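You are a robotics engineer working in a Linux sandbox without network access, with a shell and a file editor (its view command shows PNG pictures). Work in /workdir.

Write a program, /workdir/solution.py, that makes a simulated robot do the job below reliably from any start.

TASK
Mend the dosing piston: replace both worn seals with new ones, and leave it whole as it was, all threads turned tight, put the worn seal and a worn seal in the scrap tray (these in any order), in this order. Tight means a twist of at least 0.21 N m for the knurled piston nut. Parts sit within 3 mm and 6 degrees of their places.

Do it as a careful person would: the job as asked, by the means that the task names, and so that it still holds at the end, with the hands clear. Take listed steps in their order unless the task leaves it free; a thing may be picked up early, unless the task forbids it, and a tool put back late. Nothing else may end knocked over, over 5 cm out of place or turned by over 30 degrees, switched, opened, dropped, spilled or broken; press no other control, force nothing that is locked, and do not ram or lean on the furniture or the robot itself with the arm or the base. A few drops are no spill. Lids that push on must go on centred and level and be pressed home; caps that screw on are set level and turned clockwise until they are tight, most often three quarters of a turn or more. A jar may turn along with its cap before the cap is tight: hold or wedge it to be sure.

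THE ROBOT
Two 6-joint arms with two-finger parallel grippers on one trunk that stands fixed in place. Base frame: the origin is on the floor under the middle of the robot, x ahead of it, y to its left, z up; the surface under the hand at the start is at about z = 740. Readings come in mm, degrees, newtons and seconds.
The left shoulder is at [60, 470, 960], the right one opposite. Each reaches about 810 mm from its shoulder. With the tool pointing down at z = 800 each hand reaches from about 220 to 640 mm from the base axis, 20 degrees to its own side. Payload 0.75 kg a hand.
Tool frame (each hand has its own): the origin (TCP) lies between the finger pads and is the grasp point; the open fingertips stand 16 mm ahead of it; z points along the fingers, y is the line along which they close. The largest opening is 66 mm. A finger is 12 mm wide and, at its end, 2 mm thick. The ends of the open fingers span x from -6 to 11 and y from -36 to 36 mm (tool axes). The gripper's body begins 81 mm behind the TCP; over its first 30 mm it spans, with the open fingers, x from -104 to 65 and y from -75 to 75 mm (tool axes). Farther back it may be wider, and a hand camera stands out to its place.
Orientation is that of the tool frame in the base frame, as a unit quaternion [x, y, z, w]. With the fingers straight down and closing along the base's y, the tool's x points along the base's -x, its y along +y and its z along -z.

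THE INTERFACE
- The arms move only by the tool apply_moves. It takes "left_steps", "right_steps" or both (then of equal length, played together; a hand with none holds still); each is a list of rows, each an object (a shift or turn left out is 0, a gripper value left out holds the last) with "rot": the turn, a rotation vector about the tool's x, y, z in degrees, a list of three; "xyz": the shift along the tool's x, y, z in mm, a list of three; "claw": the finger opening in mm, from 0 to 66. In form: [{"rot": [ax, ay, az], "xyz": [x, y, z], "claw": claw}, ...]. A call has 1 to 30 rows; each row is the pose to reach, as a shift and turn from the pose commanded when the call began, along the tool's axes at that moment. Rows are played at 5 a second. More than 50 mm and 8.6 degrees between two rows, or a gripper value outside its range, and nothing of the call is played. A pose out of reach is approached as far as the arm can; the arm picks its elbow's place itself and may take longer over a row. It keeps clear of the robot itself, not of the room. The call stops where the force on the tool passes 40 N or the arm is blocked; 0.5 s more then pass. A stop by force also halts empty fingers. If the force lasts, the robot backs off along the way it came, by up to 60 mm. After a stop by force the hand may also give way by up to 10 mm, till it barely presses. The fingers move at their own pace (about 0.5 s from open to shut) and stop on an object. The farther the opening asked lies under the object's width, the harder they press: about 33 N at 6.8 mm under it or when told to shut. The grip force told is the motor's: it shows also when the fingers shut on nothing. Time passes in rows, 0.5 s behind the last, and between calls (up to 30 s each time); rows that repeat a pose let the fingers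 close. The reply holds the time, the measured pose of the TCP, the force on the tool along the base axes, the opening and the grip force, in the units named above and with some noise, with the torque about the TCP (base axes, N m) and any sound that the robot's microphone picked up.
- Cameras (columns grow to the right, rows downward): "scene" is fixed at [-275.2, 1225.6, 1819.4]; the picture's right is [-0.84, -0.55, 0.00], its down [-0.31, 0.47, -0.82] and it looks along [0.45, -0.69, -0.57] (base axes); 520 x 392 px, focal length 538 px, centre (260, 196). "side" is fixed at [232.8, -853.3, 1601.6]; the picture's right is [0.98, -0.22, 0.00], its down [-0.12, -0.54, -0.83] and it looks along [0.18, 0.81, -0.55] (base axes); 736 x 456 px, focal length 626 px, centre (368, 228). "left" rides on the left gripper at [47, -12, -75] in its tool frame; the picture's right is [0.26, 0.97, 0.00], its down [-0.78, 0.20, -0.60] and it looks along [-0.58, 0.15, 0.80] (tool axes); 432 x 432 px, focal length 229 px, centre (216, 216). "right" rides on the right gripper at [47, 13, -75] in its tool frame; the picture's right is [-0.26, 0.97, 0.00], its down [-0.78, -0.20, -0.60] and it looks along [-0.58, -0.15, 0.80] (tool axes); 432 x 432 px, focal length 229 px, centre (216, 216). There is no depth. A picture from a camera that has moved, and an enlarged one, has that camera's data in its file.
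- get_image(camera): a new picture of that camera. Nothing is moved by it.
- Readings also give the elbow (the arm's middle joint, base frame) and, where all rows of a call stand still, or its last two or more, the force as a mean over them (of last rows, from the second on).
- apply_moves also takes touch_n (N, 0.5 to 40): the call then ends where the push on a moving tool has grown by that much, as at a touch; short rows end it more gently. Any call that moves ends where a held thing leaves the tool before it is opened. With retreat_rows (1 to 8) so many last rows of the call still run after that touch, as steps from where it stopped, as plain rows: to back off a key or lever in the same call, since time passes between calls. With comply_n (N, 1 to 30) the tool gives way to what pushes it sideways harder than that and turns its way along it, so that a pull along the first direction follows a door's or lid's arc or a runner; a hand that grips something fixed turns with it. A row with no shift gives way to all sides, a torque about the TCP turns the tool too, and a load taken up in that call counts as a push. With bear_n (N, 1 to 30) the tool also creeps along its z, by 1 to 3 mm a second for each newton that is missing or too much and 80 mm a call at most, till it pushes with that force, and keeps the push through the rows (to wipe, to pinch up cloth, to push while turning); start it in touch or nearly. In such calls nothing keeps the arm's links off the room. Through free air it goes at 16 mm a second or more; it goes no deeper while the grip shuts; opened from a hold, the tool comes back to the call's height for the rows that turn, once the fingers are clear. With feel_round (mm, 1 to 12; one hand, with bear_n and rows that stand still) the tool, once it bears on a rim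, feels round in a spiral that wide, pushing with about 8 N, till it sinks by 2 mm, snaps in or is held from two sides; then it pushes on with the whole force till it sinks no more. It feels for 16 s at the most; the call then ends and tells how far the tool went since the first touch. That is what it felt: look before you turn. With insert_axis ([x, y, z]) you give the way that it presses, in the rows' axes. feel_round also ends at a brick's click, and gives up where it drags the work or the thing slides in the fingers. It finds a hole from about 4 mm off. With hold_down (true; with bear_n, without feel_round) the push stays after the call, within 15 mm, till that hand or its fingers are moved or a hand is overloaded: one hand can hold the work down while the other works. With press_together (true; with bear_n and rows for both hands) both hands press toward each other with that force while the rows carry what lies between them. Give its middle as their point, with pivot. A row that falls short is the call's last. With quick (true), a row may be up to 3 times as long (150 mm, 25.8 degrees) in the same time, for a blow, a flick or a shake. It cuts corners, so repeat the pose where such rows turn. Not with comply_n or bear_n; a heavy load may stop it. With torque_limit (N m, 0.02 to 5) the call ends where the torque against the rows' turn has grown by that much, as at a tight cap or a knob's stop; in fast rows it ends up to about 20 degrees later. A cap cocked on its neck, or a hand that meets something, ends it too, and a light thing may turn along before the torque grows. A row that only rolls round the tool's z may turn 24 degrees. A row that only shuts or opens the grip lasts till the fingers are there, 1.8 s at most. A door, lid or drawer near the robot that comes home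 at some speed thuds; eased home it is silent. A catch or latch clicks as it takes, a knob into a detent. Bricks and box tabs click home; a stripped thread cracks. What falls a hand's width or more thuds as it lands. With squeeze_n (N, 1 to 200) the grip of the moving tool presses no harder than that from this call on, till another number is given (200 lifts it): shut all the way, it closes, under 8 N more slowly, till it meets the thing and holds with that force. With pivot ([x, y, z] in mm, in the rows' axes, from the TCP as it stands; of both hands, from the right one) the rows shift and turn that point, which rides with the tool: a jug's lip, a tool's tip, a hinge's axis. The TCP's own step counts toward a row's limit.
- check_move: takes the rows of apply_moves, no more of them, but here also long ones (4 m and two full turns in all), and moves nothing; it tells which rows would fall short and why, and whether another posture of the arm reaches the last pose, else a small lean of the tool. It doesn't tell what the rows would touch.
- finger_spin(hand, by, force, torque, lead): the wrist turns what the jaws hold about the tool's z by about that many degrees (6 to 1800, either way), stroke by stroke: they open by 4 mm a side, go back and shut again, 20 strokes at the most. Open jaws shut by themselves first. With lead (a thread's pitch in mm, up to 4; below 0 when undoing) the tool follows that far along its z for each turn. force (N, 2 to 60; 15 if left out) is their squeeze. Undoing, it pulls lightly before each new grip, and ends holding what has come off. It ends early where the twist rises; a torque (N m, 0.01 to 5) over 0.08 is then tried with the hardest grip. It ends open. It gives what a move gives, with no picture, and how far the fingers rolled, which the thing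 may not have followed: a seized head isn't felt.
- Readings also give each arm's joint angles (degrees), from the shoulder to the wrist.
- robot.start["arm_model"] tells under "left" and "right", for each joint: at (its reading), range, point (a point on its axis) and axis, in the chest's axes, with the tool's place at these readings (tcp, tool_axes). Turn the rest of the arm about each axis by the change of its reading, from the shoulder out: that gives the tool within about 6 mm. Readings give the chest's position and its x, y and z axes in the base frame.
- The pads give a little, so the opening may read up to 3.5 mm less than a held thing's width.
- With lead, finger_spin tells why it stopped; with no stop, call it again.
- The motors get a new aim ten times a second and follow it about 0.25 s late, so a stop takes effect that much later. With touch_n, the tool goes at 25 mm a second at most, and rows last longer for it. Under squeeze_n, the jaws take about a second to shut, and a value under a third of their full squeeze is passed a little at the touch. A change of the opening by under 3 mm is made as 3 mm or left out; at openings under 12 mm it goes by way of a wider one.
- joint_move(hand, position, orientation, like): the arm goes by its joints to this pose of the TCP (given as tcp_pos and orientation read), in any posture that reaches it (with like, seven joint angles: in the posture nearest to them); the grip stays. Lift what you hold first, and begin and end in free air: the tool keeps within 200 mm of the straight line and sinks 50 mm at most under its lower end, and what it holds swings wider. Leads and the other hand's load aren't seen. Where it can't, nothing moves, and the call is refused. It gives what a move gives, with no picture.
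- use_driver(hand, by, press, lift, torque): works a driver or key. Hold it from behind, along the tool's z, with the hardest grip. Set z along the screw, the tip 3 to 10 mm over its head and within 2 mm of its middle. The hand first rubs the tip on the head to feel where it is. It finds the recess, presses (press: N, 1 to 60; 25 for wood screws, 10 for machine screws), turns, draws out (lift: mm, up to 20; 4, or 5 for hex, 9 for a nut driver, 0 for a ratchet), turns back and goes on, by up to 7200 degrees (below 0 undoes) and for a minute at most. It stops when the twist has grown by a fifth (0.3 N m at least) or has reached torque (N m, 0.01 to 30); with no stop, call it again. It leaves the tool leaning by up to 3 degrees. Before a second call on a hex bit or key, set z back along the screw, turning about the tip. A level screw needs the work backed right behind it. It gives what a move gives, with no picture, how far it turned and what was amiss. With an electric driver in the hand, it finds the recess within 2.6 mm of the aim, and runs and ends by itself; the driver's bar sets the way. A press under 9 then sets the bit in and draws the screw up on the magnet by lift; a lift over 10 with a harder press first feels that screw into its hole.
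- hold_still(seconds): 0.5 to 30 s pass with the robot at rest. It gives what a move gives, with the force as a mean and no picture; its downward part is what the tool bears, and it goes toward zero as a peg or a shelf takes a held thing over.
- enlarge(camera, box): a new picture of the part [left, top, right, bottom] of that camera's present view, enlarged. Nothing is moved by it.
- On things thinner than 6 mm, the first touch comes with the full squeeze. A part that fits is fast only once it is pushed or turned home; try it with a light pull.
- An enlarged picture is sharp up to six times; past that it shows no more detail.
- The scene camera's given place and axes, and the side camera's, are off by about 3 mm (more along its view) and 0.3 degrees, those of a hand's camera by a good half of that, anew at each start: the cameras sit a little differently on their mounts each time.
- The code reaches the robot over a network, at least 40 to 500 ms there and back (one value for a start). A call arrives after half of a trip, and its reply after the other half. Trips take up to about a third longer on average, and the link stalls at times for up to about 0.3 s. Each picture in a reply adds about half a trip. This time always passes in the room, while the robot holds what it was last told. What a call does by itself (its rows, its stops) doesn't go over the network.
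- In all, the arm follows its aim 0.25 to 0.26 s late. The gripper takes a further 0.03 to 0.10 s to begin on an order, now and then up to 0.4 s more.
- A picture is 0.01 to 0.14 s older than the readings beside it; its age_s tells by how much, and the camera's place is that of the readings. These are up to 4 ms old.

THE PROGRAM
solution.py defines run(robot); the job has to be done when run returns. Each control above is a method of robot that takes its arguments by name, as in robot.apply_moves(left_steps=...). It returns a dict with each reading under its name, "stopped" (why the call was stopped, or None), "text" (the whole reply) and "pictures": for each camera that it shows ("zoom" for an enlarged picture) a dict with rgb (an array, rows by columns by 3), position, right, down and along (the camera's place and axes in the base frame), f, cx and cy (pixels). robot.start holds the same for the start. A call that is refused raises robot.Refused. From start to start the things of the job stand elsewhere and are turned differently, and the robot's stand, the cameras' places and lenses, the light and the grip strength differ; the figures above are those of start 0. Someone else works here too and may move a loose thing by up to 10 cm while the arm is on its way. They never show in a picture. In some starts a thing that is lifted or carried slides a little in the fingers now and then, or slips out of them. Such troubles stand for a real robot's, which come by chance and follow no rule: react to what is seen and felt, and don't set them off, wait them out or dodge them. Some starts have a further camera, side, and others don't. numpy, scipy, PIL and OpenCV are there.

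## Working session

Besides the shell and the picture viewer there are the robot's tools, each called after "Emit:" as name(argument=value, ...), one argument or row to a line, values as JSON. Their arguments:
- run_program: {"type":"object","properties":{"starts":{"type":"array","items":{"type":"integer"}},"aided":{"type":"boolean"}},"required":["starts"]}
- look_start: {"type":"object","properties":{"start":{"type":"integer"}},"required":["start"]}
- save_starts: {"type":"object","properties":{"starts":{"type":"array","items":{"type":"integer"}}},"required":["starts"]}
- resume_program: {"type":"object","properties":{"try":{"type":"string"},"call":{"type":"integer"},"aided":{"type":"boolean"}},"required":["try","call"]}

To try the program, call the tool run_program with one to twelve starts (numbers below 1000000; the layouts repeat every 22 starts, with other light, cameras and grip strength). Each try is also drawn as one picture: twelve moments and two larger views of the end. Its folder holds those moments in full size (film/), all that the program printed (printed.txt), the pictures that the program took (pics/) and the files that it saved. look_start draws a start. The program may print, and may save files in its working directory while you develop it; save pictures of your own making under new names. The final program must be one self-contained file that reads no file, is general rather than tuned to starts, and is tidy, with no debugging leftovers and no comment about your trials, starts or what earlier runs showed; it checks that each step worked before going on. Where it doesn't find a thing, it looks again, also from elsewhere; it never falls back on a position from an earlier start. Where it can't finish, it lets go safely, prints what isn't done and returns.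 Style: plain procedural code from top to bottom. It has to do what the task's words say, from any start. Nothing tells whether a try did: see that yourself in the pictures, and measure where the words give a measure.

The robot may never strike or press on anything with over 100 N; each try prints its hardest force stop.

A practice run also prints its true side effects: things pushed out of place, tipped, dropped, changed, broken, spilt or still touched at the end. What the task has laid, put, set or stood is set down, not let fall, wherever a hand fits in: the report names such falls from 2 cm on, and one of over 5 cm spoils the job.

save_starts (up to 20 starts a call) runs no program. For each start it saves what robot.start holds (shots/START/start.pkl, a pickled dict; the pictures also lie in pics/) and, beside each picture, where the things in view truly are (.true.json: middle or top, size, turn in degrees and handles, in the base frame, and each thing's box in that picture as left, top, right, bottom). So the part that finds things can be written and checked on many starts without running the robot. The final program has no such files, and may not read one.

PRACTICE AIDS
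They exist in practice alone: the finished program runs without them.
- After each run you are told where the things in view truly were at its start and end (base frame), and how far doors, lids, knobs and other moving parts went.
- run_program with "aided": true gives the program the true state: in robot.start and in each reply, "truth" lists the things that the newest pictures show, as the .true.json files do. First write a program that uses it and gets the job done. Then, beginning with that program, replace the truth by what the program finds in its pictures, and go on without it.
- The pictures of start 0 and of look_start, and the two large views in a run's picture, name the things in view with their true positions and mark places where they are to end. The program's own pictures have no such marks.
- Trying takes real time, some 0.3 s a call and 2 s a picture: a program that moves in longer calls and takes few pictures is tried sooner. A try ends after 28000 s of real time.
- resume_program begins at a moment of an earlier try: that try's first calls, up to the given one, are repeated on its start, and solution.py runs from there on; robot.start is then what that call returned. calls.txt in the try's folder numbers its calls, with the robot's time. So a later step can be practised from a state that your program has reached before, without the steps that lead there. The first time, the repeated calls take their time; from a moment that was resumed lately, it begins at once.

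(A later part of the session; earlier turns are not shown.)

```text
truly, at the end (base frame, mm): new seal middle [542.0, 162.0, 820.0], turned -87.0 degrees; guide ring middle [542.0, 163.0, 834.0], turned -103.0 degrees; new seal middle [542.0, 163.0, 847.0], turned 1.0 degrees; follower plate middle [542.0, 163.0, 858.0], turned -105.0 degrees; knurled piston nut middle [542.0, 163.0, 872.0], turned -40.0 degrees; worn seal middle [385.0, 193.0, 749.0], turned -87.0 degrees; worn seal middle [433.0, 168.0, 749.0], turned 54.0 degrees; scrap top [410.0, 177.0, 744.0], turned -119.0 degrees; knurled coil nut middle [412.0, 443.0, 748.0], turned 90.0 degrees; knurled coil nut middle [412.0, 503.0, 748.0], turned 90.0 degrees; seal tin middle [422.0, -432.0, 750.0], turned -78.0 degrees; knurled coil nut middle [412.0, 563.0, 748.0], turned 90.0 degrees; coil plug middle [477.0, 443.0, 754.0], turned -90.0 degrees; coil plug middle [477.0, 503.0, 754.0], turned -90.0 degrees; coil plug middle [477.0, 563.0, 754.0], turned -90.0 degrees; fuse carton middle [512.0, -437.0, 750.0], turned -96.0 degrees
truly, parts that move: white spares box left side turns from 90 (shut) to 0 (open) degrees: -0 at the start, -0 to -0 on the way, -0 at the end; white spares box left back ear turns from 90 (shut) to 0 (open) degrees: 0 at the start, 0 to 0 on the way, 0 at the end; white spares box left front ear turns from 90 (shut) to 0 (open) degrees: -0 at the start, -0 to -0 on the way, -0 at the end; white spares box inner wall turns from 90 (shut) to 0 (open) degrees: -0 at the start, -0 to -0 on the way, -0 at the end; white spares box wall top turns from 90 (shut) to 0 (open) degrees: -0 at the start, -0 to -0 on the way, -0 at the end; white spares box front wall turns from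 90 (shut) to 0 (open) degrees: -0 at the start, -0 to -0 on the way, -0 at the end; white spares box left lid wing turns from 90 (shut) to 0 (open) degrees: 0 at the start, 0 to 0 on the way, 0 at the end; white spares box back wall turns from 90 (shut) to 0 (open) degrees: -0 at the start, -0 to -0 on the way, -0 at the end
Trouble: the follower plate slipped out of the fingers. Taking stock again.
Trouble: the guide ring slipped out of the fingers. Taking stock again.
Trouble: the new seal is not seen in the fingers. Taking stock again.
Trouble: the new seal does not go onto the spindle. Taking stock again.
Trouble: the new seal slipped in the fingers. Taking stock again.
Trouble: the new seal slipped out of the fingers. Taking stock again.
The nut is tight with 0.39 N m.
The piston is mended and the worn seals are in the scrap tray.

start 507: the program ran to its end; ended at 778 s after 543 calls; force stops 0; side effects: none; picture: runs/047_start507/film.png
truly, at the start (base frame, mm): new seal middle [548.0, 206.0, 745.0], turned -124.0 degrees; guide ring middle [442.0, 163.0, 834.0], turned -90.0 degrees; new seal middle [297.0, 55.0, 745.0], turned -176.0 degrees; follower plate middle [442.0, 163.0, 858.0], turned -90.0 degrees; knurled piston nut middle [442.0, 163.0, 872.0], turned -90.0 degrees; worn seal middle [442.0, 163.0, 820.0], turned -90.0 degrees; worn seal middle [442.0, 163.0, 847.0], turned -90.0 degrees; scrap top [347.0, 263.0, 744.0], turned -59.0 degrees; white spares box left front ear middle [330.0, -115.0, 741.0], turned to -0.0 degrees (shut 90.0, open 0.0); white spares box left side middle [422.0, -115.0, 741.0], turned to -0.0 degrees (shut 90.0, open 0.0); white spares box inner wall middle [273.0, -222.0, 741.0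], turned to -0.0 degrees (shut 90.0, open 0.0); white spares box wall top middle [301.0, -222.0, 741.0], turned to -0.0 degrees (shut 90.0, open 0.0); white spares box front wall middle [330.0, -222.0, 741.0], turned to -0.0 degrees (shut 90.0, open 0.0); scrap tray middle [347.0, 263.0, 754.0], turned -59.0 degrees; bronze silencer middle [454.0, 467.0, 770.0], turned -90.0 degrees; coil plug middle [377.0, 443.0, 754.0], turned -90.0 degrees
truly, at the end (base frame, mm): new seal middle [442.0, 163.0, 820.0], turned -37.0 degrees; guide ring middle [442.0, 163.0, 834.0], turned -135.0 degrees; new seal middle [442.0, 163.0, 847.0], turned -157.0 degrees; follower plate middle [442.0, 163.0, 858.0], turned -93.0 degrees; knurled piston nut middle [442.0, 162.0, 872.0], turned -29.0 degrees; worn seal middle [377.0, 275.0, 749.0], turned -150.0 degrees; worn seal middle [331.0, 246.0, 749.0], turned -20.0 degrees; scrap top [356.0, 257.0, 744.0], turned -59.0 degrees; knurled coil nut middle [312.0, 443.0, 748.0], turned 90.0 degrees; knurled coil nut middle [312.0, 503.0, 748.0], turned 90.0 degrees; seal tin middle [322.0, -433.0, 750.0], turned -78.0 degrees; coil plug middle [377.0, 443.0, 754.0], turned -90.0 degrees; coil plug middle [377.0, 503.0, 754.0], turned -90.0 degrees; knurled coil nut middle [312.0, 563.0, 748.0], turned 90.0 degrees; coil plug middle [377.0, 563.0, 754.0], turned -90.0 degrees; bronze silencer middle [454.0, 467.0, 770.0], turned -90.0 degrees
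truly, parts that move: white spares box left front ear turns from 90 (shut) to 0 (open) degrees: -0 at the start, -0 to -0 on the way, -0 at the end; white spares box left side turns from 90 (shut) to 0 (open) degrees: -0 at the start, -0 to -0 on the way, -0 at the end; white spares box inner wall turns from 90 (shut) to 0 (open) degrees: -0 at the start, -0 to -0 on the way, -0 at the end; white spares box wall top turns from 90 (shut) to 0 (open) degrees: -0 at the start, -0 to -0 on the way, -0 at the end; white spares box front wall turns from 90 (shut) to 0 (open) degrees: -0 at the start, -0 to -0 on the way, -0 at the end; white spares box right front ear turns from 90 (shut) to 0 (open) degrees: -0 at the start, -0 to -0 on the way, -0 at the end; white spares box left back ear turns from 90 (shut) to 0 (open) degrees: 0 at the start, 0 to 0 on the way, 0 at the end; white spares box left lid wing turns from 90 (shut) to 0 (open) degrees: 0 at the start, 0 to 0 on the way, 0 at the end
The nut is tight with 0.38 N m.
The piston is mended and the worn seals are in the scrap tray.

start 508: the program ran to its end; ended at 1098 s after 651 calls; force stops 0; side effects: none; picture: runs/047_start508/film.png
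truly, at the start (base frame, mm): new seal middle [363.0, -94.0, 745.0], turned 148.0 degrees; guide ring middle [392.0, 63.0, 834.0], turned -90.0 degrees; new seal middle [466.0, -128.0, 745.0], turned 30.0 degrees; follower plate middle [392.0, 63.0, 858.0], turned -90.0 degrees; knurled piston nut middle [392.0, 63.0, 872.0], turned -90.0 degrees; worn seal middle [392.0, 63.0, 820.0], turned -90.0 degrees; worn seal middle [392.0, 63.0, 847.0], turned -90.0 degrees; scrap top [410.0, 191.0, 744.0], turned -69.0 degrees; scrap tray middle [410.0, 191.0, 754.0], turned -69.0 degrees; coil plug middle [327.0, 343.0, 754.0], turned -90.0 degrees; knurled coil nut middle [262.0, 343.0, 748.0], turned 90.0 degrees; white spares box left front ear middle [280.0, -215.0, 741.0], turned to -0.0 degrees (shut 90.0, open 0.0); bronze silencer middle [404.0, 367.0, 770.0], turned -90.0 degrees; pressure gauge middle [460.0, 367.0, 778.0], turned -90.0 degrees; white spares box left side middle [372.0, -215.0, 741.0], turned to -0.0 degrees (shut 90.0, open 0.0); piston leaflet middle [625.0, 71.0, 873.0], turned -90.0 degrees
truly, at the end (base frame, mm): new seal middle [392.0, 62.0, 847.0], turned 89.0 degrees; guide ring middle [392.0, 62.0, 834.0], turned -90.0 degrees; new seal middle [392.0, 62.0, 820.0], turned -161.0 degrees; follower plate middle [392.0, 63.0, 858.0], turned -173.0 degrees; knurled piston nut middle [392.0, 63.0, 871.0], turned -64.0 degrees; worn seal middle [438.0, 201.0, 749.0], turned -62.0 degrees; worn seal middle [386.0, 181.0, 749.0], turned -57.0 degrees; scrap top [411.0, 190.0, 744.0], turned -69.0 degrees; seal tin middle [272.0, -533.0, 750.0], turned -78.0 degrees; knurled coil nut middle [262.0, 463.0, 748.0], turned 90.0 degrees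; coil plug middle [327.0, 463.0, 754.0], turned -90.0 degrees; knurled coil nut middle [262.0, 403.0, 748.0], turned 90.0 degrees; coil plug middle [327.0, 402.0, 754.0], turned -90.0 degrees; bronze silencer middle [404.0, 437.0, 770.0], turned -90.0 degrees; white spares box right front ear middle [280.0, -430.0, 741.0], turned to -0.0 degrees (shut 90.0, open 0.0); fuse carton middle [362.0, -537.0, 750.0], turned -96.0 degrees
truly, parts that move: white spares box left front ear turns from 90 (shut) to 0 (open) degrees: -0 at the start, -0 to -0 on the way, -0 at the end; white spares box left side turns from 90 (shut) to 0 (open) degrees: -0 at the start, -0 to -0 on the way, -0 at the end; white spares box right front ear turns from 90 (shut) to 0 (open) degrees: -0 at the start, -0 to -0 on the way, -0 at the end; white spares box right side turns from 90 (shut) to 0 (open) degrees: -0 at the start, -0 to -0 on the way, -0 at the end; white spares box wall top turns from 90 (shut) to 0 (open) degrees: -0 at the start, -0 to -0 on the way, -0 at the end; white spares box left back ear turns from 90 (shut) to 0 (open) degrees: 0 at the start, 0 to 0 on the way, 0 at the end; white spares box front wall turns from 90 (shut) to 0 (open) degrees: -0 at the start, -0 to -0 on the way, -0 at the end; white spares box inner wall turns from 90 (shut) to 0 (open) degrees: -0 at the start, -0 to -0 on the way, -0 at the end
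Trouble: the worn seal slipped out of the fingers. Taking stock again.
Trouble: the new seal slipped out of the fingers. Taking stock again.
The nut is tight with 0.39 N m.
The piston is mended and the worn seals are in the scrap tray.

start 509: the program ran to its end; ended at 741 s after 565 calls; force stops 0; side effects: none; picture: runs/047_start509/film.png
truly, at the start (base frame, mm): new seal middle [293.0, 8.0, 745.0], turned 128.0 degrees; guide ring middle [392.0, 113.0, 834.0], turned -90.0 degrees; new seal middle [316.0, 103.0, 745.0], turned -81.0 degrees; follower plate middle [392.0, 113.0, 858.0], turned -90.0 degrees; knurled piston nut middle [392.0, 113.0, 872.0], turned -90.0 degrees; worn seal middle [392.0, 113.0, 820.0], turned -90.0 degrees; worn seal middle [392.0, 113.0, 847.0], turned -90.0 degrees; scrap top [346.0, 225.0, 744.0], turned -80.0 degrees; bronze silencer middle [404.0, 418.0, 770.0], turned -90.0 degrees; pressure gauge middle [460.0, 418.0, 778.0], turned -90.0 degrees; coil plug middle [327.0, 393.0, 754.0], turned -90.0 degrees; white spares box left side middle [372.0, -165.0, 741.0], turned to -0.0 degrees (shut 90.0, open 0.0); white spares box left front ear middle [280.0, -165.0, 741.0], turned to -0.0 degrees (shut 90.0, open 0.0); coil plug middle [327.0, 453.0, 754.0], turned -90.0 degrees; bronze silencer middle [404.0, 488.0, 770.0], turned -90.0 degrees; knurled coil nut middle [262.0, 393.0, 748.0], turned 90.0 degrees
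truly, at the end (base frame, mm): new seal middle [392.0, 113.0, 847.0], turned 142.0 degrees; guide ring middle [392.0, 113.0, 834.0], turned -90.0 degrees; new seal middle [392.0, 113.0, 820.0], turned 32.0 degrees; follower plate middle [393.0, 112.0, 858.0], turned -2.0 degrees; knurled piston nut middle [392.0, 113.0, 871.0], turned 70.0 degrees; worn seal middle [371.0, 224.0, 749.0], turned -69.0 degrees; worn seal middle [318.0, 214.0, 749.0], turned 4.0 degrees; scrap top [345.0, 215.0, 744.0], turned -80.0 degrees; seal tin middle [272.0, -482.0, 750.0], turned -78.0 degrees; knurled coil nut middle [262.0, 453.0, 748.0], turned 90.0 degrees; coil plug middle [327.0, 453.0, 754.0], turned -90.0 degrees; knurled coil nut middle [262.0, 513.0, 748.0], turned 90.0 degrees; coil plug middle [327.0, 513.0, 754.0], turned -90.0 degrees; bronze silencer middle [404.0, 488.0, 770.0], turned -90.0 degrees; knurled coil nut middle [262.0, 393.0, 748.0], turned 90.0 degrees; coil plug middle [327.0, 393.0, 754.0], turned -90.0 degrees
truly, parts that move: white spares box left side turns from 90 (shut) to 0 (open) degrees: -0 at the start, -0 to -0 on the way, -0 at the end; white spares box left front ear turns from 90 (shut) to 0 (open) degrees: -0 at the start, -0 to -0 on the way, -0 at the end; white spares box right front ear turns from 90 (shut) to 0 (open) degrees: -0 at the start, -0 to -0 on the way, -0 at the end; white spares box right side turns from 90 (shut) to 0 (open) degrees: -0 at the start, -0 to -0 on the way, -0 at the end; white spares box left back ear turns from 90 (shut) to 0 (open) degrees: 0 at the start, 0 to 0 on the way, 0 at the end; white spares box left lid wing turns from 90 (shut) to 0 (open) degrees: 0 at the start, 0 to 0 on the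 way, 0 at the end; white spares box back wall turns from 90 (shut) to 0 (open) degrees: -0 at the start, -0 to -0 on the way, -0 at the end; white spares box front wall turns from 90 (shut) to 0 (open) degrees: -0 at the start, -0 to -0 on the way, -0 at the end
The nut is tight with 0.42 N m.
The piston is mended and the worn seals are in the scrap tray.

start 510: the program ran to its end; ended at 815 s after 577 calls; force stops 0; side effects: none; picture: runs/047_start510/film.png
truly, at the start (base frame, mm): new seal middle [324.0, 54.0, 745.0], turned 142.0 degrees; guide ring middle [442.0, 113.0, 834.0], turned -90.0 degrees; new seal middle [502.0, -10.0, 745.0], turned 66.0 degrees; follower plate middle [442.0, 113.0, 858.0], turned -90.0 degrees; knurled piston nut middle [442.0, 113.0, 872.0], turned -90.0 degrees; worn seal middle [442.0, 113.0, 820.0], turned -90.0 degrees; worn seal middle [442.0, 113.0, 847.0], turned -90.0 degrees; scrap top [426.0, 217.0, 744.0], turned -92.0 degrees; white spares box left front ear middle [330.0, -165.0, 741.0], turned to -0.0 degrees (shut 90.0, open 0.0); white spares box left side middle [422.0, -165.0, 741.0], turned to -0.0 degrees (shut 90.0, open 0.0); white spares box left back ear middle [514.0, -166.0, 741.0], turned to 0.0 degrees (shut 90.0, open 0.0); white spares box front wall middle [330.0, -272.0, 741.0], turned to -0.0 degrees (shut 90.0, open 0.0); white spares box wall top middle [301.0, -272.0, 741.0], turned to -0.0 degrees (shut 90.0, open 0.0); white spares box inner wall middle [273.0, -272.0, 741.0], turned to -0.0 degrees (shut 90.0, open 0.0); white spares box middle [422.0, -272.0, 741.0], turned -90.0 degrees; white spares box back wall middle [515.0, -272.0, 741.0],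 turned to -0.0 degrees (shut 90.0, open 0.0)
truly, at the end (base frame, mm): new seal middle [442.0, 113.0, 847.0], turned 153.0 degrees; guide ring middle [442.0, 113.0, 834.0], turned -92.0 degrees; new seal middle [442.0, 113.0, 820.0], turned -121.0 degrees; follower plate middle [442.0, 113.0, 858.0], turned -94.0 degrees; knurled piston nut middle [442.0, 113.0, 871.0], turned -68.0 degrees; worn seal middle [460.0, 218.0, 749.0], turned -78.0 degrees; worn seal middle [402.0, 218.0, 749.0], turned -82.0 degrees; scrap top [430.0, 217.0, 744.0], turned -92.0 degrees; knurled coil nut middle [312.0, 453.0, 748.0], turned 90.0 degrees; knurled coil nut middle [312.0, 513.0, 748.0], turned 90.0 degrees; seal tin middle [322.0, -483.0, 750.0], turned -78.0 degrees; knurled coil nut middle [312.0, 393.0, 748.0], turned 90.0 degrees; coil plug middle [377.0, 453.0, 754.0], turned -90.0 degrees; coil plug middle [377.0, 513.0, 754.0], turned -90.0 degrees; coil plug middle [377.0, 393.0, 754.0], turned -90.0 degrees; white spares box right front ear middle [330.0, -380.0, 741.0], turned to -0.0 degrees (shut 90.0, open 0.0)
truly, parts that move: white spares box left front ear turns from 90 (shut) to 0 (open) degrees: -0 at the start, -0 to -0 on the way, -0 at the end; white spares box left side turns from 90 (shut) to 0 (open) degrees: -0 at the start, -0 to -0 on the way, -0 at the end; white spares box left back ear turns from 90 (shut) to 0 (open) degrees: 0 at the start, 0 to 0 on the way, 0 at the end; white spares box front wall turns from 90 (shut) to 0 (open) degrees: -0 at the start, -0 to -0 on the way, -0 at the end; white spares box wall top turns from 90 (shut) to 0 (open) degrees: -0 at the start, -0 to -0 on the way, -0 at the end; white spares box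 inner wall turns from 90 (shut) to 0 (open) degrees: -0 at the start, -0 to -0 on the way, -0 at the end; white spares box back wall turns from 90 (shut) to 0 (open) degrees: -0 at the start, -0 to -0 on the way, -0 at the end; white spares box right front ear turns from 90 (shut) to 0 (open) degrees: -0 at the start, -0 to -0 on the way, -0 at the end
The nut is tight with 0.46 N m.
The piston is mended and the worn seals are in the scrap tray.

start 513: the program ran to its end; ended at 804 s after 547 calls; force stops 0; side effects: none; picture: runs/047_start513/film.png
truly, at the start (base frame, mm): new seal middle [321.0, -21.0, 745.0], turned 166.0 degrees; guide ring middle [427.0, -127.0, 834.0], turned -135.0 degrees; new seal middle [356.0, -206.0, 745.0], turned 29.0 degrees; follower plate middle [427.0, -127.0, 858.0], turned -135.0 degrees; knurled piston nut middle [427.0, -127.0, 872.0], turned -135.0 degrees; worn seal middle [427.0, -127.0, 820.0], turned -135.0 degrees; worn seal middle [427.0, -127.0, 847.0], turned -135.0 degrees; scrap top [515.0, -3.0, 744.0], turned -140.0 degrees; scrap tray middle [515.0, -3.0, 754.0], turned -140.0 degrees; knurled coil nut middle [534.0, 163.0, 748.0], turned 45.0 degrees; coil plug middle [579.0, 117.0, 754.0], turned -135.0 degrees; white spares box left side middle [217.0, -309.0, 741.0], turned to -0.0 degrees (shut 90.0, open 0.0); white spares box left back ear middle [282.0, -375.0, 741.0], turned to 0.0 degrees (shut 90.0, open 0.0); bronze silencer middle [652.0, 80.0, 770.0], turned -135.0 degrees; knurled coil nut middle [576.0, 205.0, 748.0], turned 45.0 degrees; piston leaflet middle [598.0, -320.0, 873.0], turned -129.0 degrees
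truly, at the end (base frame, mm): new seal middle [427.0, -127.0, 847.0], turned 146.0 degrees; guide ring middle [428.0, -127.0, 834.0], turned -137.0 degrees; new seal middle [428.0, -127.0, 820.0], turned -120.0 degrees; follower plate middle [427.0, -127.0, 858.0], turned -142.0 degrees; knurled piston nut middle [427.0, -127.0, 871.0], turned -116.0 degrees; worn seal middle [505.0, 17.0, 749.0], turned 82.0 degrees; worn seal middle [537.0, -20.0, 749.0], turned 8.0 degrees; scrap top [517.0, -2.0, 744.0], turned -140.0 degrees; white spares box lid middle [268.0, -512.0, 741.0], turned to -0.0 degrees (shut 90.0, open 0.0); white spares box back wall middle [206.0, -451.0, 741.0], turned to -0.0 degrees (shut 90.0, open 0.0); white spares box left lid wing middle [338.0, -446.0, 741.0], turned to 0.0 degrees (shut 90.0, open 0.0); white spares box left back ear middle [282.0, -375.0, 741.0], turned to 0.0 degrees (shut 90.0, open 0.0); white spares box lid flap middle [326.0, -570.0, 741.0], turned to 0.0 degrees (shut 90.0, open 0.0); white spares box right lid wing middle [202.0, -582.0, 741.0], turned to 0.0 degrees (shut 90.0, open 0.0); white spares box middle [141.0, -385.0, 741.0], turned -135.0 degrees; white spares box left side middle [217.0, -309.0, 741.0], turned to -0.0 degrees (shut 90.0, open 0.0)
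truly, parts that move: white spares box left side turns from 90 (shut) to 0 (open) degrees: -0 at the start, -0 to -0 on the way, -0 at the end; white spares box left back ear turns from 90 (shut) to 0 (open) degrees: 0 at the start, 0 to 0 on the way, 0 at the end; white spares box left front ear turns from 90 (shut) to 0 (open) degrees: -0 at the start, -0 to -0 on the way, -0 at the end; white spares box left lid wing turns from 90 (shut) to 0 (open) degrees: 0 at the start, 0 to 0 on the way, 0 at the end; white spares box back wall turns from 90 (shut) to 0 (open) degrees: -0 at the start, -0 to -0 on the way, -0 at the end; white spares box lid turns from 90 (shut) to 0 (open) degrees: -0 at the start, -0 to -0 on the way, -0 at the end; white spares box lid flap turns from 90 (shut) to 0 (open) degrees: 0 at the start, 0 to 0 on the way, 0 at the end; white spares box right lid wing turns from 90 (shut) to 0 (open) degrees: 0 at the start, 0 to 0 on the way, 0 at the end
The nut is tight with 0.41 N m.
The piston is mended and the worn seals are in the scrap tray.
```

View /workdir/runs/047_start506/film.png

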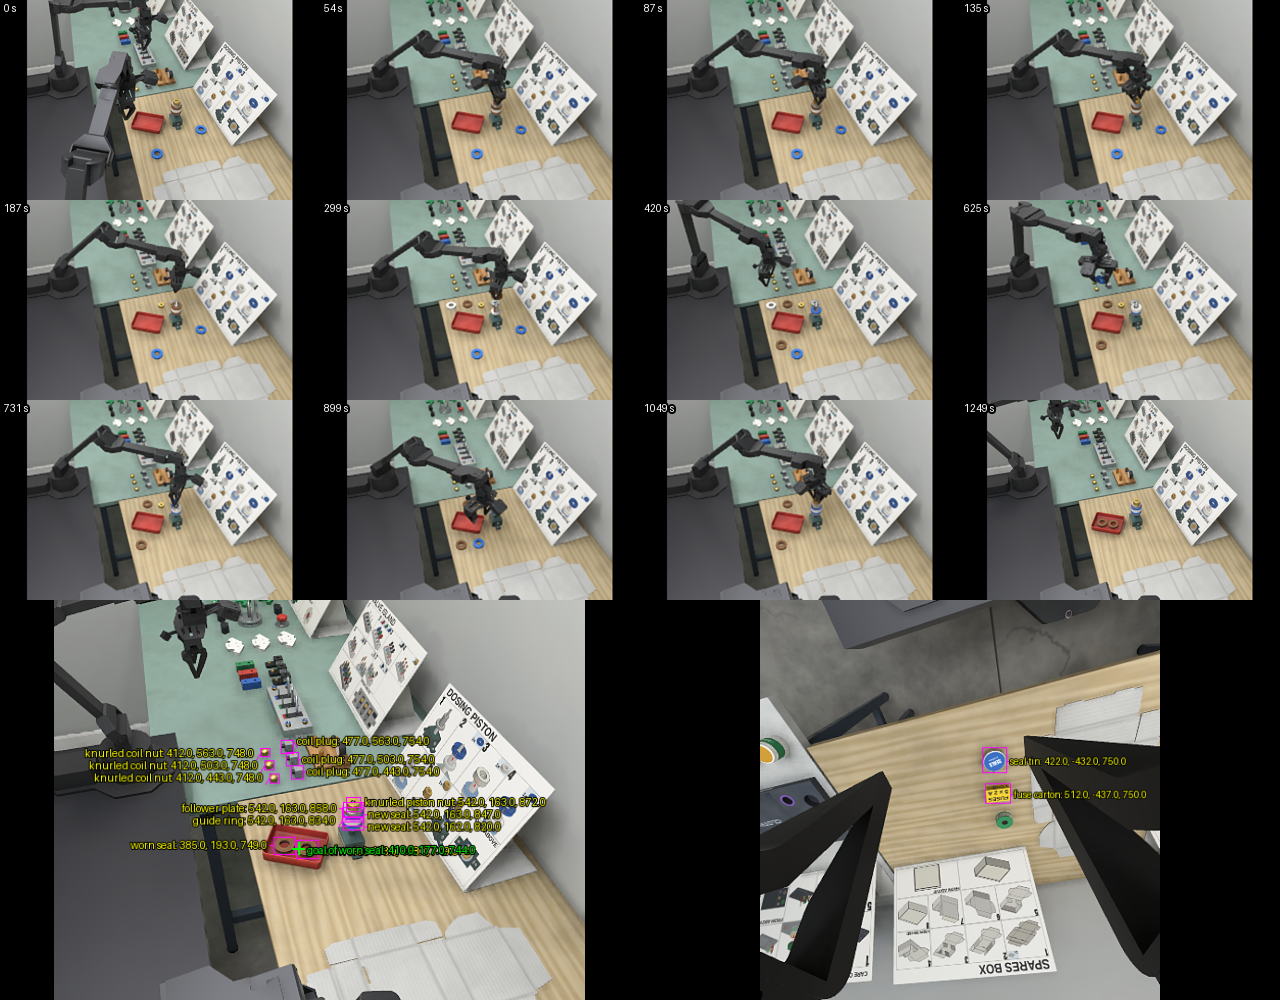

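```bash
cd /workdir; ls runs/047_start506 runs/047_start506/film; ls runs/047_start506/pics | tail -12; cat runs/047_start506/printed.txt
```

```text
runs/047_start506:
calls.txt
film
film.png
pics
printed.txt
solution.py

runs/047_start506/film:
00_0s.png
01_54s.png
02_87s.png
03_135s.png
04_187s.png
05_299s.png
06_420s.png
07_625s.png
08_731s.png
09_899s.png
10_1049s.png
11_1249s.png
960_left.json
960_left.png
963_left.json
963_left.png
980_zoom.json
980_zoom.png
983_left.json
983_left.png
985_left.json
985_left.png
987_left.json
987_left.png
Trouble: the follower plate slipped out of the fingers. Taking stock again.
Trouble: the guide ring slipped out of the fingers. Taking stock again.
Trouble: the new seal is not seen in the fingers. Taking stock again.
Trouble: the new seal does not go onto the spindle. Taking stock again.
Trouble: the new seal slipped in the fingers. Taking stock again.
Trouble: the new seal slipped out of the fingers. Taking stock again.
The nut is tight with 0.39 N m.
The piston is mended and the worn seals are in the scrap tray.
```

Emit:
run_program(
  starts=[511,512,514,515,516,517,518,519,520,521,528,535],
  aided=false,
)

```text
start 511: the program ran to its end; ended at 836 s after 595 calls; force stops 0; side effects: none; picture: runs/048_start511/film.png
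truly, at the start (base frame, mm): new seal middle [447.0, 30.0, 745.0], turned 54.0 degrees; guide ring middle [392.0, 163.0, 834.0], turned -90.0 degrees; new seal middle [473.0, 163.0, 745.0], turned 102.0 degrees; follower plate middle [392.0, 163.0, 858.0], turned -90.0 degrees; knurled piston nut middle [392.0, 163.0, 872.0], turned -90.0 degrees; worn seal middle [392.0, 163.0, 820.0], turned -90.0 degrees; worn seal middle [392.0, 163.0, 847.0], turned -90.0 degrees; scrap top [419.0, 297.0, 744.0], turned -83.0 degrees; white spares box left front ear middle [280.0, -115.0, 741.0], turned to -0.0 degrees (shut 90.0, open 0.0); white spares box left side middle [372.0, -115.0, 741.0], turned to -0.0 degrees (shut 90.0, open 0.0); white spares box left back ear middle [464.0, -116.0, 741.0], turned to 0.0 degrees (shut 90.0, open 0.0); white spares box front wall middle [280.0, -222.0, 741.0], turned to -0.0 degrees (shut 90.0, open 0.0); white spares box wall top middle [251.0, -222.0, 741.0], turned to -0.0 degrees (shut 90.0, open 0.0); white spares box inner wall middle [223.0, -222.0, 741.0], turned to -0.0 degrees (shut 90.0, open 0.0); white spares box middle [372.0, -222.0, 741.0], turned -90.0 degrees; white spares box back wall middle [465.0, -222.0, 741.0], turned to -0.0 degrees (shut 90.0, open 0.0)
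truly, at the end (base frame, mm): new seal middle [393.0, 163.0, 847.0], turned 57.0 degrees; guide ring middle [392.0, 162.0, 834.0], turned -91.0 degrees; new seal middle [392.0, 163.0, 820.0], turned 30.0 degrees; follower plate middle [392.0, 162.0, 858.0], turned -93.0 degrees; knurled piston nut middle [392.0, 162.0, 872.0], turned -31.0 degrees; worn seal middle [391.0, 292.0, 749.0], turned -75.0 degrees; worn seal middle [446.0, 300.0, 749.0], turned -41.0 degrees; scrap top [421.0, 296.0, 744.0], turned -84.0 degrees; knurled coil nut middle [262.0, 503.0, 748.0], turned 90.0 degrees; coil plug middle [327.0, 503.0, 754.0], turned -90.0 degrees; knurled coil nut middle [262.0, 443.0, 748.0], turned 90.0 degrees; coil plug middle [327.0, 443.0, 754.0], turned -90.0 degrees; seal tin middle [272.0, -433.0, 750.0], turned -78.0 degrees; bronze silencer middle [404.0, 467.0, 770.0], turned -90.0 degrees; knurled coil nut middle [262.0, 563.0, 748.0], turned 90.0 degrees; bronze silencer middle [404.0, 537.0, 770.0], turned -90.0 degrees
truly, parts that move: white spares box left front ear turns from 90 (shut) to 0 (open) degrees: -0 at the start, -0 to -0 on the way, -0 at the end; white spares box left side turns from 90 (shut) to 0 (open) degrees: -0 at the start, -0 to -0 on the way, -0 at the end; white spares box left back ear turns from 90 (shut) to 0 (open) degrees: 0 at the start, 0 to 0 on the way, 0 at the end; white spares box front wall turns from 90 (shut) to 0 (open) degrees: -0 at the start, -0 to -0 on the way, -0 at the end; white spares box wall top turns from 90 (shut) to 0 (open) degrees: -0 at the start, -0 to -0 on the way, -0 at the end; white spares box inner wall turns from 90 (shut) to 0 (open) degrees: -0 at the start, -0 to -0 on the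 way, -0 at the end; white spares box back wall turns from 90 (shut) to 0 (open) degrees: -0 at the start, -0 to -0 on the way, -0 at the end; white spares box right front ear turns from 90 (shut) to 0 (open) degrees: -0 at the start, -0 to -0 on the way, -0 at the end
The nut is tight with 0.37 N m.
The piston is mended and the worn seals are in the scrap tray.

start 512: the program ran to its end; ended at 970 s after 587 calls; force stops 0; side effects: none; picture: runs/048_start512/film.png
truly, at the start (base frame, mm): new seal middle [421.0, -54.0, 745.0], turned 125.0 degrees; guide ring middle [442.0, 113.0, 834.0], turned -90.0 degrees; new seal middle [338.0, -4.0, 745.0], turned 103.0 degrees; follower plate middle [442.0, 113.0, 858.0], turned -90.0 degrees; knurled piston nut middle [442.0, 113.0, 872.0], turned -90.0 degrees; worn seal middle [442.0, 113.0, 820.0], turned -90.0 degrees; worn seal middle [442.0, 113.0, 847.0], turned -90.0 degrees; scrap top [364.0, 200.0, 744.0], turned -56.0 degrees; scrap tray middle [364.0, 200.0, 754.0], turned -56.0 degrees; coil plug middle [377.0, 393.0, 754.0], turned -90.0 degrees; knurled coil nut middle [312.0, 393.0, 748.0], turned 90.0 degrees; pressure gauge middle [510.0, 418.0, 778.0], turned -90.0 degrees; coil plug middle [377.0, 453.0, 754.0], turned -90.0 degrees; white spares box left front ear middle [330.0, -165.0, 741.0], turned to -0.0 degrees (shut 90.0, open 0.0); knurled coil nut middle [312.0, 453.0, 748.0], turned 90.0 degrees; bronze silencer middle [454.0, 488.0, 770.0], turned -90.0 degrees
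truly, at the end (base frame, mm): new seal middle [442.0, 112.0, 820.0], turned 136.0 degrees; guide ring middle [442.0, 113.0, 834.0], turned -92.0 degrees; new seal middle [442.0, 113.0, 847.0], turned 116.0 degrees; follower plate middle [442.0, 113.0, 858.0], turned -93.0 degrees; knurled piston nut middle [442.0, 113.0, 872.0], turned -49.0 degrees; worn seal middle [386.0, 218.0, 749.0], turned 146.0 degrees; worn seal middle [342.0, 186.0, 749.0], turned -52.0 degrees; scrap top [363.0, 199.0, 744.0], turned -56.0 degrees; seal tin middle [322.0, -482.0, 750.0], turned -78.0 degrees; knurled coil nut middle [312.0, 453.0, 748.0], turned 90.0 degrees; knurled coil nut middle [312.0, 513.0, 748.0], turned 90.0 degrees; knurled coil nut middle [312.0, 393.0, 748.0], turned 90.0 degrees; coil plug middle [377.0, 453.0, 754.0], turned -90.0 degrees; coil plug middle [377.0, 513.0, 754.0], turned -90.0 degrees; coil plug middle [377.0, 393.0, 754.0], turned -90.0 degrees; white spares box right front ear middle [330.0, -379.0, 741.0], turned to -0.0 degrees (shut 90.0, open 0.0)
truly, parts that move: white spares box left front ear turns from 90 (shut) to 0 (open) degrees: -0 at the start, -0 to -0 on the way, -0 at the end; white spares box right front ear turns from 90 (shut) to 0 (open) degrees: -0 at the start, -0 to -0 on the way, -0 at the end; white spares box right side turns from 90 (shut) to 0 (open) degrees: -0 at the start, -0 to -0 on the way, -0 at the end; white spares box left side turns from 90 (shut) to 0 (open) degrees: -0 at the start, -0 to -0 on the way, -0 at the end; white spares box left back ear turns from 90 (shut) to 0 (open) degrees: 0 at the start, 0 to 0 on the way, 0 at the end; white spares box wall top turns from 90 (shut) to 0 (open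) degrees: -0 at the start, -0 to -0 on the way, -0 at the end; white spares box inner wall turns from 90 (shut) to 0 (open) degrees: -0 at the start, -0 to -0 on the way, -0 at the end; white spares box front wall turns from 90 (shut) to 0 (open) degrees: -0 at the start, -0 to -0 on the way, -0 at the end
The nut is tight with 0.35 N m.
The piston is mended and the worn seals are in the scrap tray.

start 514: the program ran to its end; ended at 1040 s after 614 calls; force stops 0; side effects: none; picture: runs/048_start514/film.png
truly, at the start (base frame, mm): new seal middle [495.0, 131.0, 745.0], turned -178.0 degrees; guide ring middle [442.0, 63.0, 834.0], turned -90.0 degrees; new seal middle [353.0, 77.0, 745.0], turned -66.0 degrees; follower plate middle [442.0, 63.0, 858.0], turned -90.0 degrees; knurled piston nut middle [442.0, 63.0, 872.0], turned -90.0 degrees; worn seal middle [442.0, 63.0, 820.0], turned -90.0 degrees; worn seal middle [442.0, 63.0, 847.0], turned -90.0 degrees; scrap top [375.0, 199.0, 744.0], turned -90.0 degrees; coil plug middle [377.0, 343.0, 754.0], turned -90.0 degrees; knurled coil nut middle [312.0, 343.0, 748.0], turned 90.0 degrees; white spares box left front ear middle [330.0, -215.0, 741.0], turned to -0.0 degrees (shut 90.0, open 0.0); white spares box left side middle [422.0, -215.0, 741.0], turned to -0.0 degrees (shut 90.0, open 0.0); scrap tray middle [375.0, 199.0, 754.0], turned -90.0 degrees; bronze silencer middle [454.0, 367.0, 770.0], turned -90.0 degrees; coil plug middle [377.0, 403.0, 754.0], turned -90.0 degrees; knurled coil nut middle [312.0, 403.0, 748.0], turned 90.0 degrees
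truly, at the end (base frame, mm): new seal middle [442.0, 62.0, 820.0], turned 126.0 degrees; guide ring middle [442.0, 63.0, 834.0], turned -92.0 degrees; new seal middle [442.0, 62.0, 847.0], turned 48.0 degrees; follower plate middle [443.0, 62.0, 858.0], turned -103.0 degrees; knurled piston nut middle [442.0, 62.0, 872.0], turned -45.0 degrees; worn seal middle [404.0, 197.0, 749.0], turned -41.0 degrees; worn seal middle [350.0, 195.0, 749.0], turned -17.0 degrees; scrap top [377.0, 195.0, 744.0], turned -91.0 degrees; knurled coil nut middle [312.0, 463.0, 748.0], turned 90.0 degrees; seal tin middle [322.0, -533.0, 750.0], turned -78.0 degrees; knurled coil nut middle [312.0, 403.0, 748.0], turned 90.0 degrees; coil plug middle [377.0, 463.0, 754.0], turned -90.0 degrees; white spares box right front ear middle [330.0, -430.0, 741.0], turned to -0.0 degrees (shut 90.0, open 0.0); coil plug middle [377.0, 403.0, 754.0], turned -90.0 degrees; knurled coil nut middle [312.0, 343.0, 748.0], turned 90.0 degrees; bronze silencer middle [454.0, 437.0, 770.0], turned -90.0 degrees
truly, parts that move: white spares box left front ear turns from 90 (shut) to 0 (open) degrees: -0 at the start, -0 to -0 on the way, -0 at the end; white spares box left side turns from 90 (shut) to 0 (open) degrees: -0 at the start, -0 to -0 on the way, -0 at the end; white spares box right front ear turns from 90 (shut) to 0 (open) degrees: -0 at the start, -0 to -0 on the way, -0 at the end; white spares box left back ear turns from 90 (shut) to 0 (open) degrees: 0 at the start, 0 to 0 on the way, 0 at the end; white spares box inner wall turns from 90 (shut) to 0 (open) degrees: -0 at the start, -0 to -0 on the way, -0 at the end; white spares box front wall turns from 90 (shut) to 0 (open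) degrees: -0 at the start, -0 to -0 on the way, -0 at the end; white spares box wall top turns from 90 (shut) to 0 (open) degrees: -0 at the start, -0 to -0 on the way, -0 at the end; white spares box left lid wing turns from 90 (shut) to 0 (open) degrees: 0 at the start, 0 to 0 on the way, 0 at the end
Trouble: the new seal is not where it was. Taking stock again.
The nut is tight with 0.38 N m.
The piston is mended and the worn seals are in the scrap tray.

start 515: the program ran to its end; ended at 839 s after 587 calls; force stops 0; side effects: none; picture: runs/048_start515/film.png
truly, at the start (base frame, mm): new seal middle [274.0, -51.0, 745.0], turned -144.0 degrees; guide ring middle [392.0, -162.0, 834.0], turned -135.0 degrees; new seal middle [432.0, -264.0, 745.0], turned -130.0 degrees; follower plate middle [392.0, -162.0, 858.0], turned -135.0 degrees; knurled piston nut middle [392.0, -162.0, 872.0], turned -135.0 degrees; worn seal middle [392.0, -162.0, 820.0], turned -135.0 degrees; worn seal middle [392.0, -162.0, 847.0], turned -135.0 degrees; scrap top [424.0, -46.0, 744.0], turned -125.0 degrees; scrap tray middle [424.0, -46.0, 754.0], turned -125.0 degrees; knurled coil nut middle [498.0, 128.0, 748.0], turned 45.0 degrees; coil plug middle [544.0, 82.0, 754.0], turned -135.0 degrees; knurled coil nut middle [541.0, 170.0, 748.0], turned 45.0 degrees; bronze silencer middle [616.0, 45.0, 770.0], turned -135.0 degrees; coil plug middle [587.0, 124.0, 754.0], turned -135.0 degrees; white spares box left side middle [182.0, -345.0, 741.0], turned to -0.0 degrees (shut 90.0, open 0.0); white spares box left back ear middle [246.0, -410.0, 741.0], turned to 0.0 degrees (shut 90.0, open 0.0)
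truly, at the end (base frame, mm): new seal middle [393.0, -162.0, 847.0], turned -156.0 degrees; guide ring middle [392.0, -162.0, 834.0], turned -139.0 degrees; new seal middle [393.0, -162.0, 820.0], turned -167.0 degrees; follower plate middle [393.0, -162.0, 858.0], turned -79.0 degrees; knurled piston nut middle [392.0, -162.0, 871.0], turned -138.0 degrees; worn seal middle [457.0, -60.0, 749.0], turned 140.0 degrees; worn seal middle [401.0, -27.0, 749.0], turned 176.0 degrees; scrap top [426.0, -44.0, 744.0], turned -125.0 degrees; white spares box left lid wing middle [303.0, -482.0, 741.0], turned to 0.0 degrees (shut 90.0, open 0.0); white spares box left back ear middle [246.0, -410.0, 741.0], turned to 0.0 degrees (shut 90.0, open 0.0); white spares box lid middle [233.0, -547.0, 741.0], turned to -0.0 degrees (shut 90.0, open 0.0); white spares box back wall middle [171.0, -486.0, 741.0], turned to -0.0 degrees (shut 90.0, open 0.0); white spares box left side middle [182.0, -345.0, 741.0], turned to -0.0 degrees (shut 90.0, open 0.0); white spares box lid flap middle [291.0, -606.0, 741.0], turned to 0.0 degrees (shut 90.0, open 0.0); white spares box middle [106.0, -421.0, 741.0], turned -135.0 degrees; white spares box right lid wing middle [167.0, -617.0, 741.0], turned to 0.0 degrees (shut 90.0, open 0.0)
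truly, parts that move: white spares box left side turns from 90 (shut) to 0 (open) degrees: -0 at the start, -0 to -0 on the way, -0 at the end; white spares box left back ear turns from 90 (shut) to 0 (open) degrees: 0 at the start, 0 to 0 on the way, 0 at the end; white spares box left lid wing turns from 90 (shut) to 0 (open) degrees: 0 at the start, 0 to 0 on the way, 0 at the end; white spares box back wall turns from 90 (shut) to 0 (open) degrees: -0 at the start, -0 to -0 on the way, -0 at the end; white spares box lid turns from 90 (shut) to 0 (open) degrees: -0 at the start, -0 to -0 on the way, -0 at the end; white spares box lid flap turns from 90 (shut) to 0 (open) degrees: 0 at the start, 0 to 0 on the way, 0 at the end; white spares box right lid wing turns from 90 (shut) to 0 (open) degrees: 0 at the start, 0 to 0 on the way, 0 at the end
Trouble: the follower plate slipped out of the fingers. Taking stock again.
Trouble: the follower plate hung askew on the spindle. Taking stock again.
Trouble: the nut is not where it was. Taking stock again.
The nut is tight with 0.40 N m.
The piston is mended and the worn seals are in the scrap tray.

start 516: the program ran to its end; ended at 797 s after 606 calls; force stops 0; side effects: none; picture: runs/048_start516/film.png
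truly, at the start (base frame, mm): new seal middle [485.0, -15.0, 745.0], turned -97.0 degrees; guide ring middle [442.0, 113.0, 834.0], turned -90.0 degrees; new seal middle [404.0, 12.0, 745.0], turned -171.0 degrees; follower plate middle [442.0, 113.0, 858.0], turned -90.0 degrees; knurled piston nut middle [442.0, 113.0, 872.0], turned -90.0 degrees; worn seal middle [442.0, 113.0, 820.0], turned -90.0 degrees; worn seal middle [442.0, 113.0, 847.0], turned -90.0 degrees; scrap top [348.0, 220.0, 744.0], turned -53.0 degrees; white spares box left front ear middle [330.0, -165.0, 741.0], turned to -0.0 degrees (shut 90.0, open 0.0); white spares box left side middle [422.0, -165.0, 741.0], turned to -0.0 degrees (shut 90.0, open 0.0); white spares box left back ear middle [514.0, -166.0, 741.0], turned to 0.0 degrees (shut 90.0, open 0.0); scrap tray middle [348.0, 220.0, 754.0], turned -53.0 degrees; white spares box front wall middle [330.0, -272.0, 741.0], turned to -0.0 degrees (shut 90.0, open 0.0); white spares box wall top middle [301.0, -272.0, 741.0], turned to -0.0 degrees (shut 90.0, open 0.0); white spares box inner wall middle [273.0, -272.0, 741.0], turned to -0.0 degrees (shut 90.0, open 0.0); white spares box middle [422.0, -272.0, 741.0], turned -90.0 degrees
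truly, at the end (base frame, mm): new seal middle [442.0, 112.0, 820.0], turned 113.0 degrees; guide ring middle [442.0, 112.0, 834.0], turned -92.0 degrees; new seal middle [442.0, 113.0, 847.0], turned -164.0 degrees; follower plate middle [442.0, 113.0, 858.0], turned -45.0 degrees; knurled piston nut middle [442.0, 113.0, 872.0], turned -14.0 degrees; worn seal middle [378.0, 232.0, 749.0], turned -64.0 degrees; worn seal middle [332.0, 198.0, 749.0], turned -155.0 degrees; scrap top [356.0, 211.0, 744.0], turned -53.0 degrees; knurled coil nut middle [312.0, 453.0, 748.0], turned 90.0 degrees; seal tin middle [322.0, -483.0, 750.0], turned -78.0 degrees; knurled coil nut middle [312.0, 513.0, 748.0], turned 90.0 degrees; knurled coil nut middle [312.0, 393.0, 748.0], turned 90.0 degrees; coil plug middle [377.0, 453.0, 754.0], turned -90.0 degrees; coil plug middle [377.0, 513.0, 754.0], turned -90.0 degrees; coil plug middle [377.0, 393.0, 754.0], turned -90.0 degrees; white spares box right front ear middle [330.0, -380.0, 741.0], turned to -0.0 degrees (shut 90.0, open 0.0)
truly, parts that move: white spares box left front ear turns from 90 (shut) to 0 (open) degrees: -0 at the start, -0 to -0 on the way, -0 at the end; white spares box left side turns from 90 (shut) to 0 (open) degrees: -0 at the start, -0 to -0 on the way, -0 at the end; white spares box left back ear turns from 90 (shut) to 0 (open) degrees: 0 at the start, 0 to 0 on the way, 0 at the end; white spares box front wall turns from 90 (shut) to 0 (open) degrees: -0 at the start, -0 to -0 on the way, -0 at the end; white spares box wall top turns from 90 (shut) to 0 (open) degrees: -0 at the start, -0 to -0 on the way, -0 at the end; white spares box inner wall turns from 90 (shut) to 0 (open)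 degrees: -0 at the start, -0 to -0 on the way, -0 at the end; white spares box right front ear turns from 90 (shut) to 0 (open) degrees: -0 at the start, -0 to -0 on the way, -0 at the end; white spares box left lid wing turns from 90 (shut) to 0 (open) degrees: 0 at the start, 0 to 0 on the way, 0 at the end
Trouble: the new seal is not where it was. Taking stock again.
The nut is tight with 0.38 N m.
The piston is mended and the worn seals are in the scrap tray.

start 517: the program ran to its end; ended at 740 s after 554 calls; force stops 0; side effects: none; picture: runs/048_start517/film.png
truly, at the start (base frame, mm): new seal middle [379.0, 123.0, 745.0], turned 101.0 degrees; guide ring middle [492.0, 213.0, 834.0], turned -90.0 degrees; new seal middle [501.0, 96.0, 745.0], turned -144.0 degrees; follower plate middle [492.0, 213.0, 858.0], turned -90.0 degrees; knurled piston nut middle [492.0, 213.0, 872.0], turned -90.0 degrees; worn seal middle [492.0, 213.0, 820.0], turned -90.0 degrees; worn seal middle [492.0, 213.0, 847.0], turned -90.0 degrees; scrap top [383.0, 276.0, 744.0], turned -120.0 degrees; white spares box left front ear middle [380.0, -65.0, 741.0], turned to -0.0 degrees (shut 90.0, open 0.0); white spares box left side middle [472.0, -65.0, 741.0], turned to -0.0 degrees (shut 90.0, open 0.0); white spares box wall top middle [351.0, -172.0, 741.0], turned to -0.0 degrees (shut 90.0, open 0.0); white spares box inner wall middle [323.0, -172.0, 741.0], turned to -0.0 degrees (shut 90.0, open 0.0); white spares box front wall middle [380.0, -172.0, 741.0], turned to -0.0 degrees (shut 90.0, open 0.0); white spares box middle [472.0, -172.0, 741.0], turned -90.0 degrees; white spares box left back ear middle [564.0, -66.0,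 741.0], turned to 0.0 degrees (shut 90.0, open 0.0); knurled coil nut middle [362.0, 493.0, 748.0], turned 90.0 degrees
truly, at the end (base frame, mm): new seal middle [492.0, 213.0, 847.0], turned 115.0 degrees; guide ring middle [492.0, 212.0, 834.0], turned -92.0 degrees; new seal middle [492.0, 213.0, 820.0], turned -136.0 degrees; follower plate middle [492.0, 212.0, 858.0], turned -94.0 degrees; knurled piston nut middle [492.0, 212.0, 872.0], turned -47.0 degrees; worn seal middle [365.0, 285.0, 749.0], turned -90.0 degrees; worn seal middle [411.0, 257.0, 749.0], turned 122.0 degrees; scrap top [387.0, 267.0, 744.0], turned -120.0 degrees; knurled coil nut middle [362.0, 493.0, 748.0], turned 90.0 degrees; knurled coil nut middle [362.0, 553.0, 748.0], turned 90.0 degrees; seal tin middle [372.0, -383.0, 750.0], turned -78.0 degrees; coil plug middle [427.0, 493.0, 754.0], turned -90.0 degrees; knurled coil nut middle [362.0, 613.0, 748.0], turned 90.0 degrees; coil plug middle [427.0, 553.0, 754.0], turned -90.0 degrees; fuse carton middle [462.0, -387.0, 750.0], turned -96.0 degrees; bronze silencer middle [504.0, 517.0, 770.0], turned -90.0 degrees
truly, parts that move: white spares box left front ear turns from 90 (shut) to 0 (open) degrees: -0 at the start, -0 to -0 on the way, -0 at the end; white spares box left side turns from 90 (shut) to 0 (open) degrees: -0 at the start, -0 to -0 on the way, -0 at the end; white spares box wall top turns from 90 (shut) to 0 (open) degrees: -0 at the start, -0 to -0 on the way, -0 at the end; white spares box inner wall turns from 90 (shut) to 0 (open) degrees: -0 at the start, -0 to -0 on the way, -0 at the end; white spares box front wall turns from 90 (shut) to 0 (open) degrees: -0 at the start, -0 to -0 on the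 way, -0 at the end; white spares box left back ear turns from 90 (shut) to 0 (open) degrees: 0 at the start, 0 to 0 on the way, 0 at the end; white spares box back wall turns from 90 (shut) to 0 (open) degrees: -0 at the start, -0 to -0 on the way, -0 at the end; white spares box left lid wing turns from 90 (shut) to 0 (open) degrees: 0 at the start, 0 to 0 on the way, 0 at the end
The nut is tight with 0.36 N m.
The piston is mended and the worn seals are in the scrap tray.

start 518: the program ran to its end; ended at 815 s after 564 calls; force stops 0; side effects: none; picture: runs/048_start518/film.png
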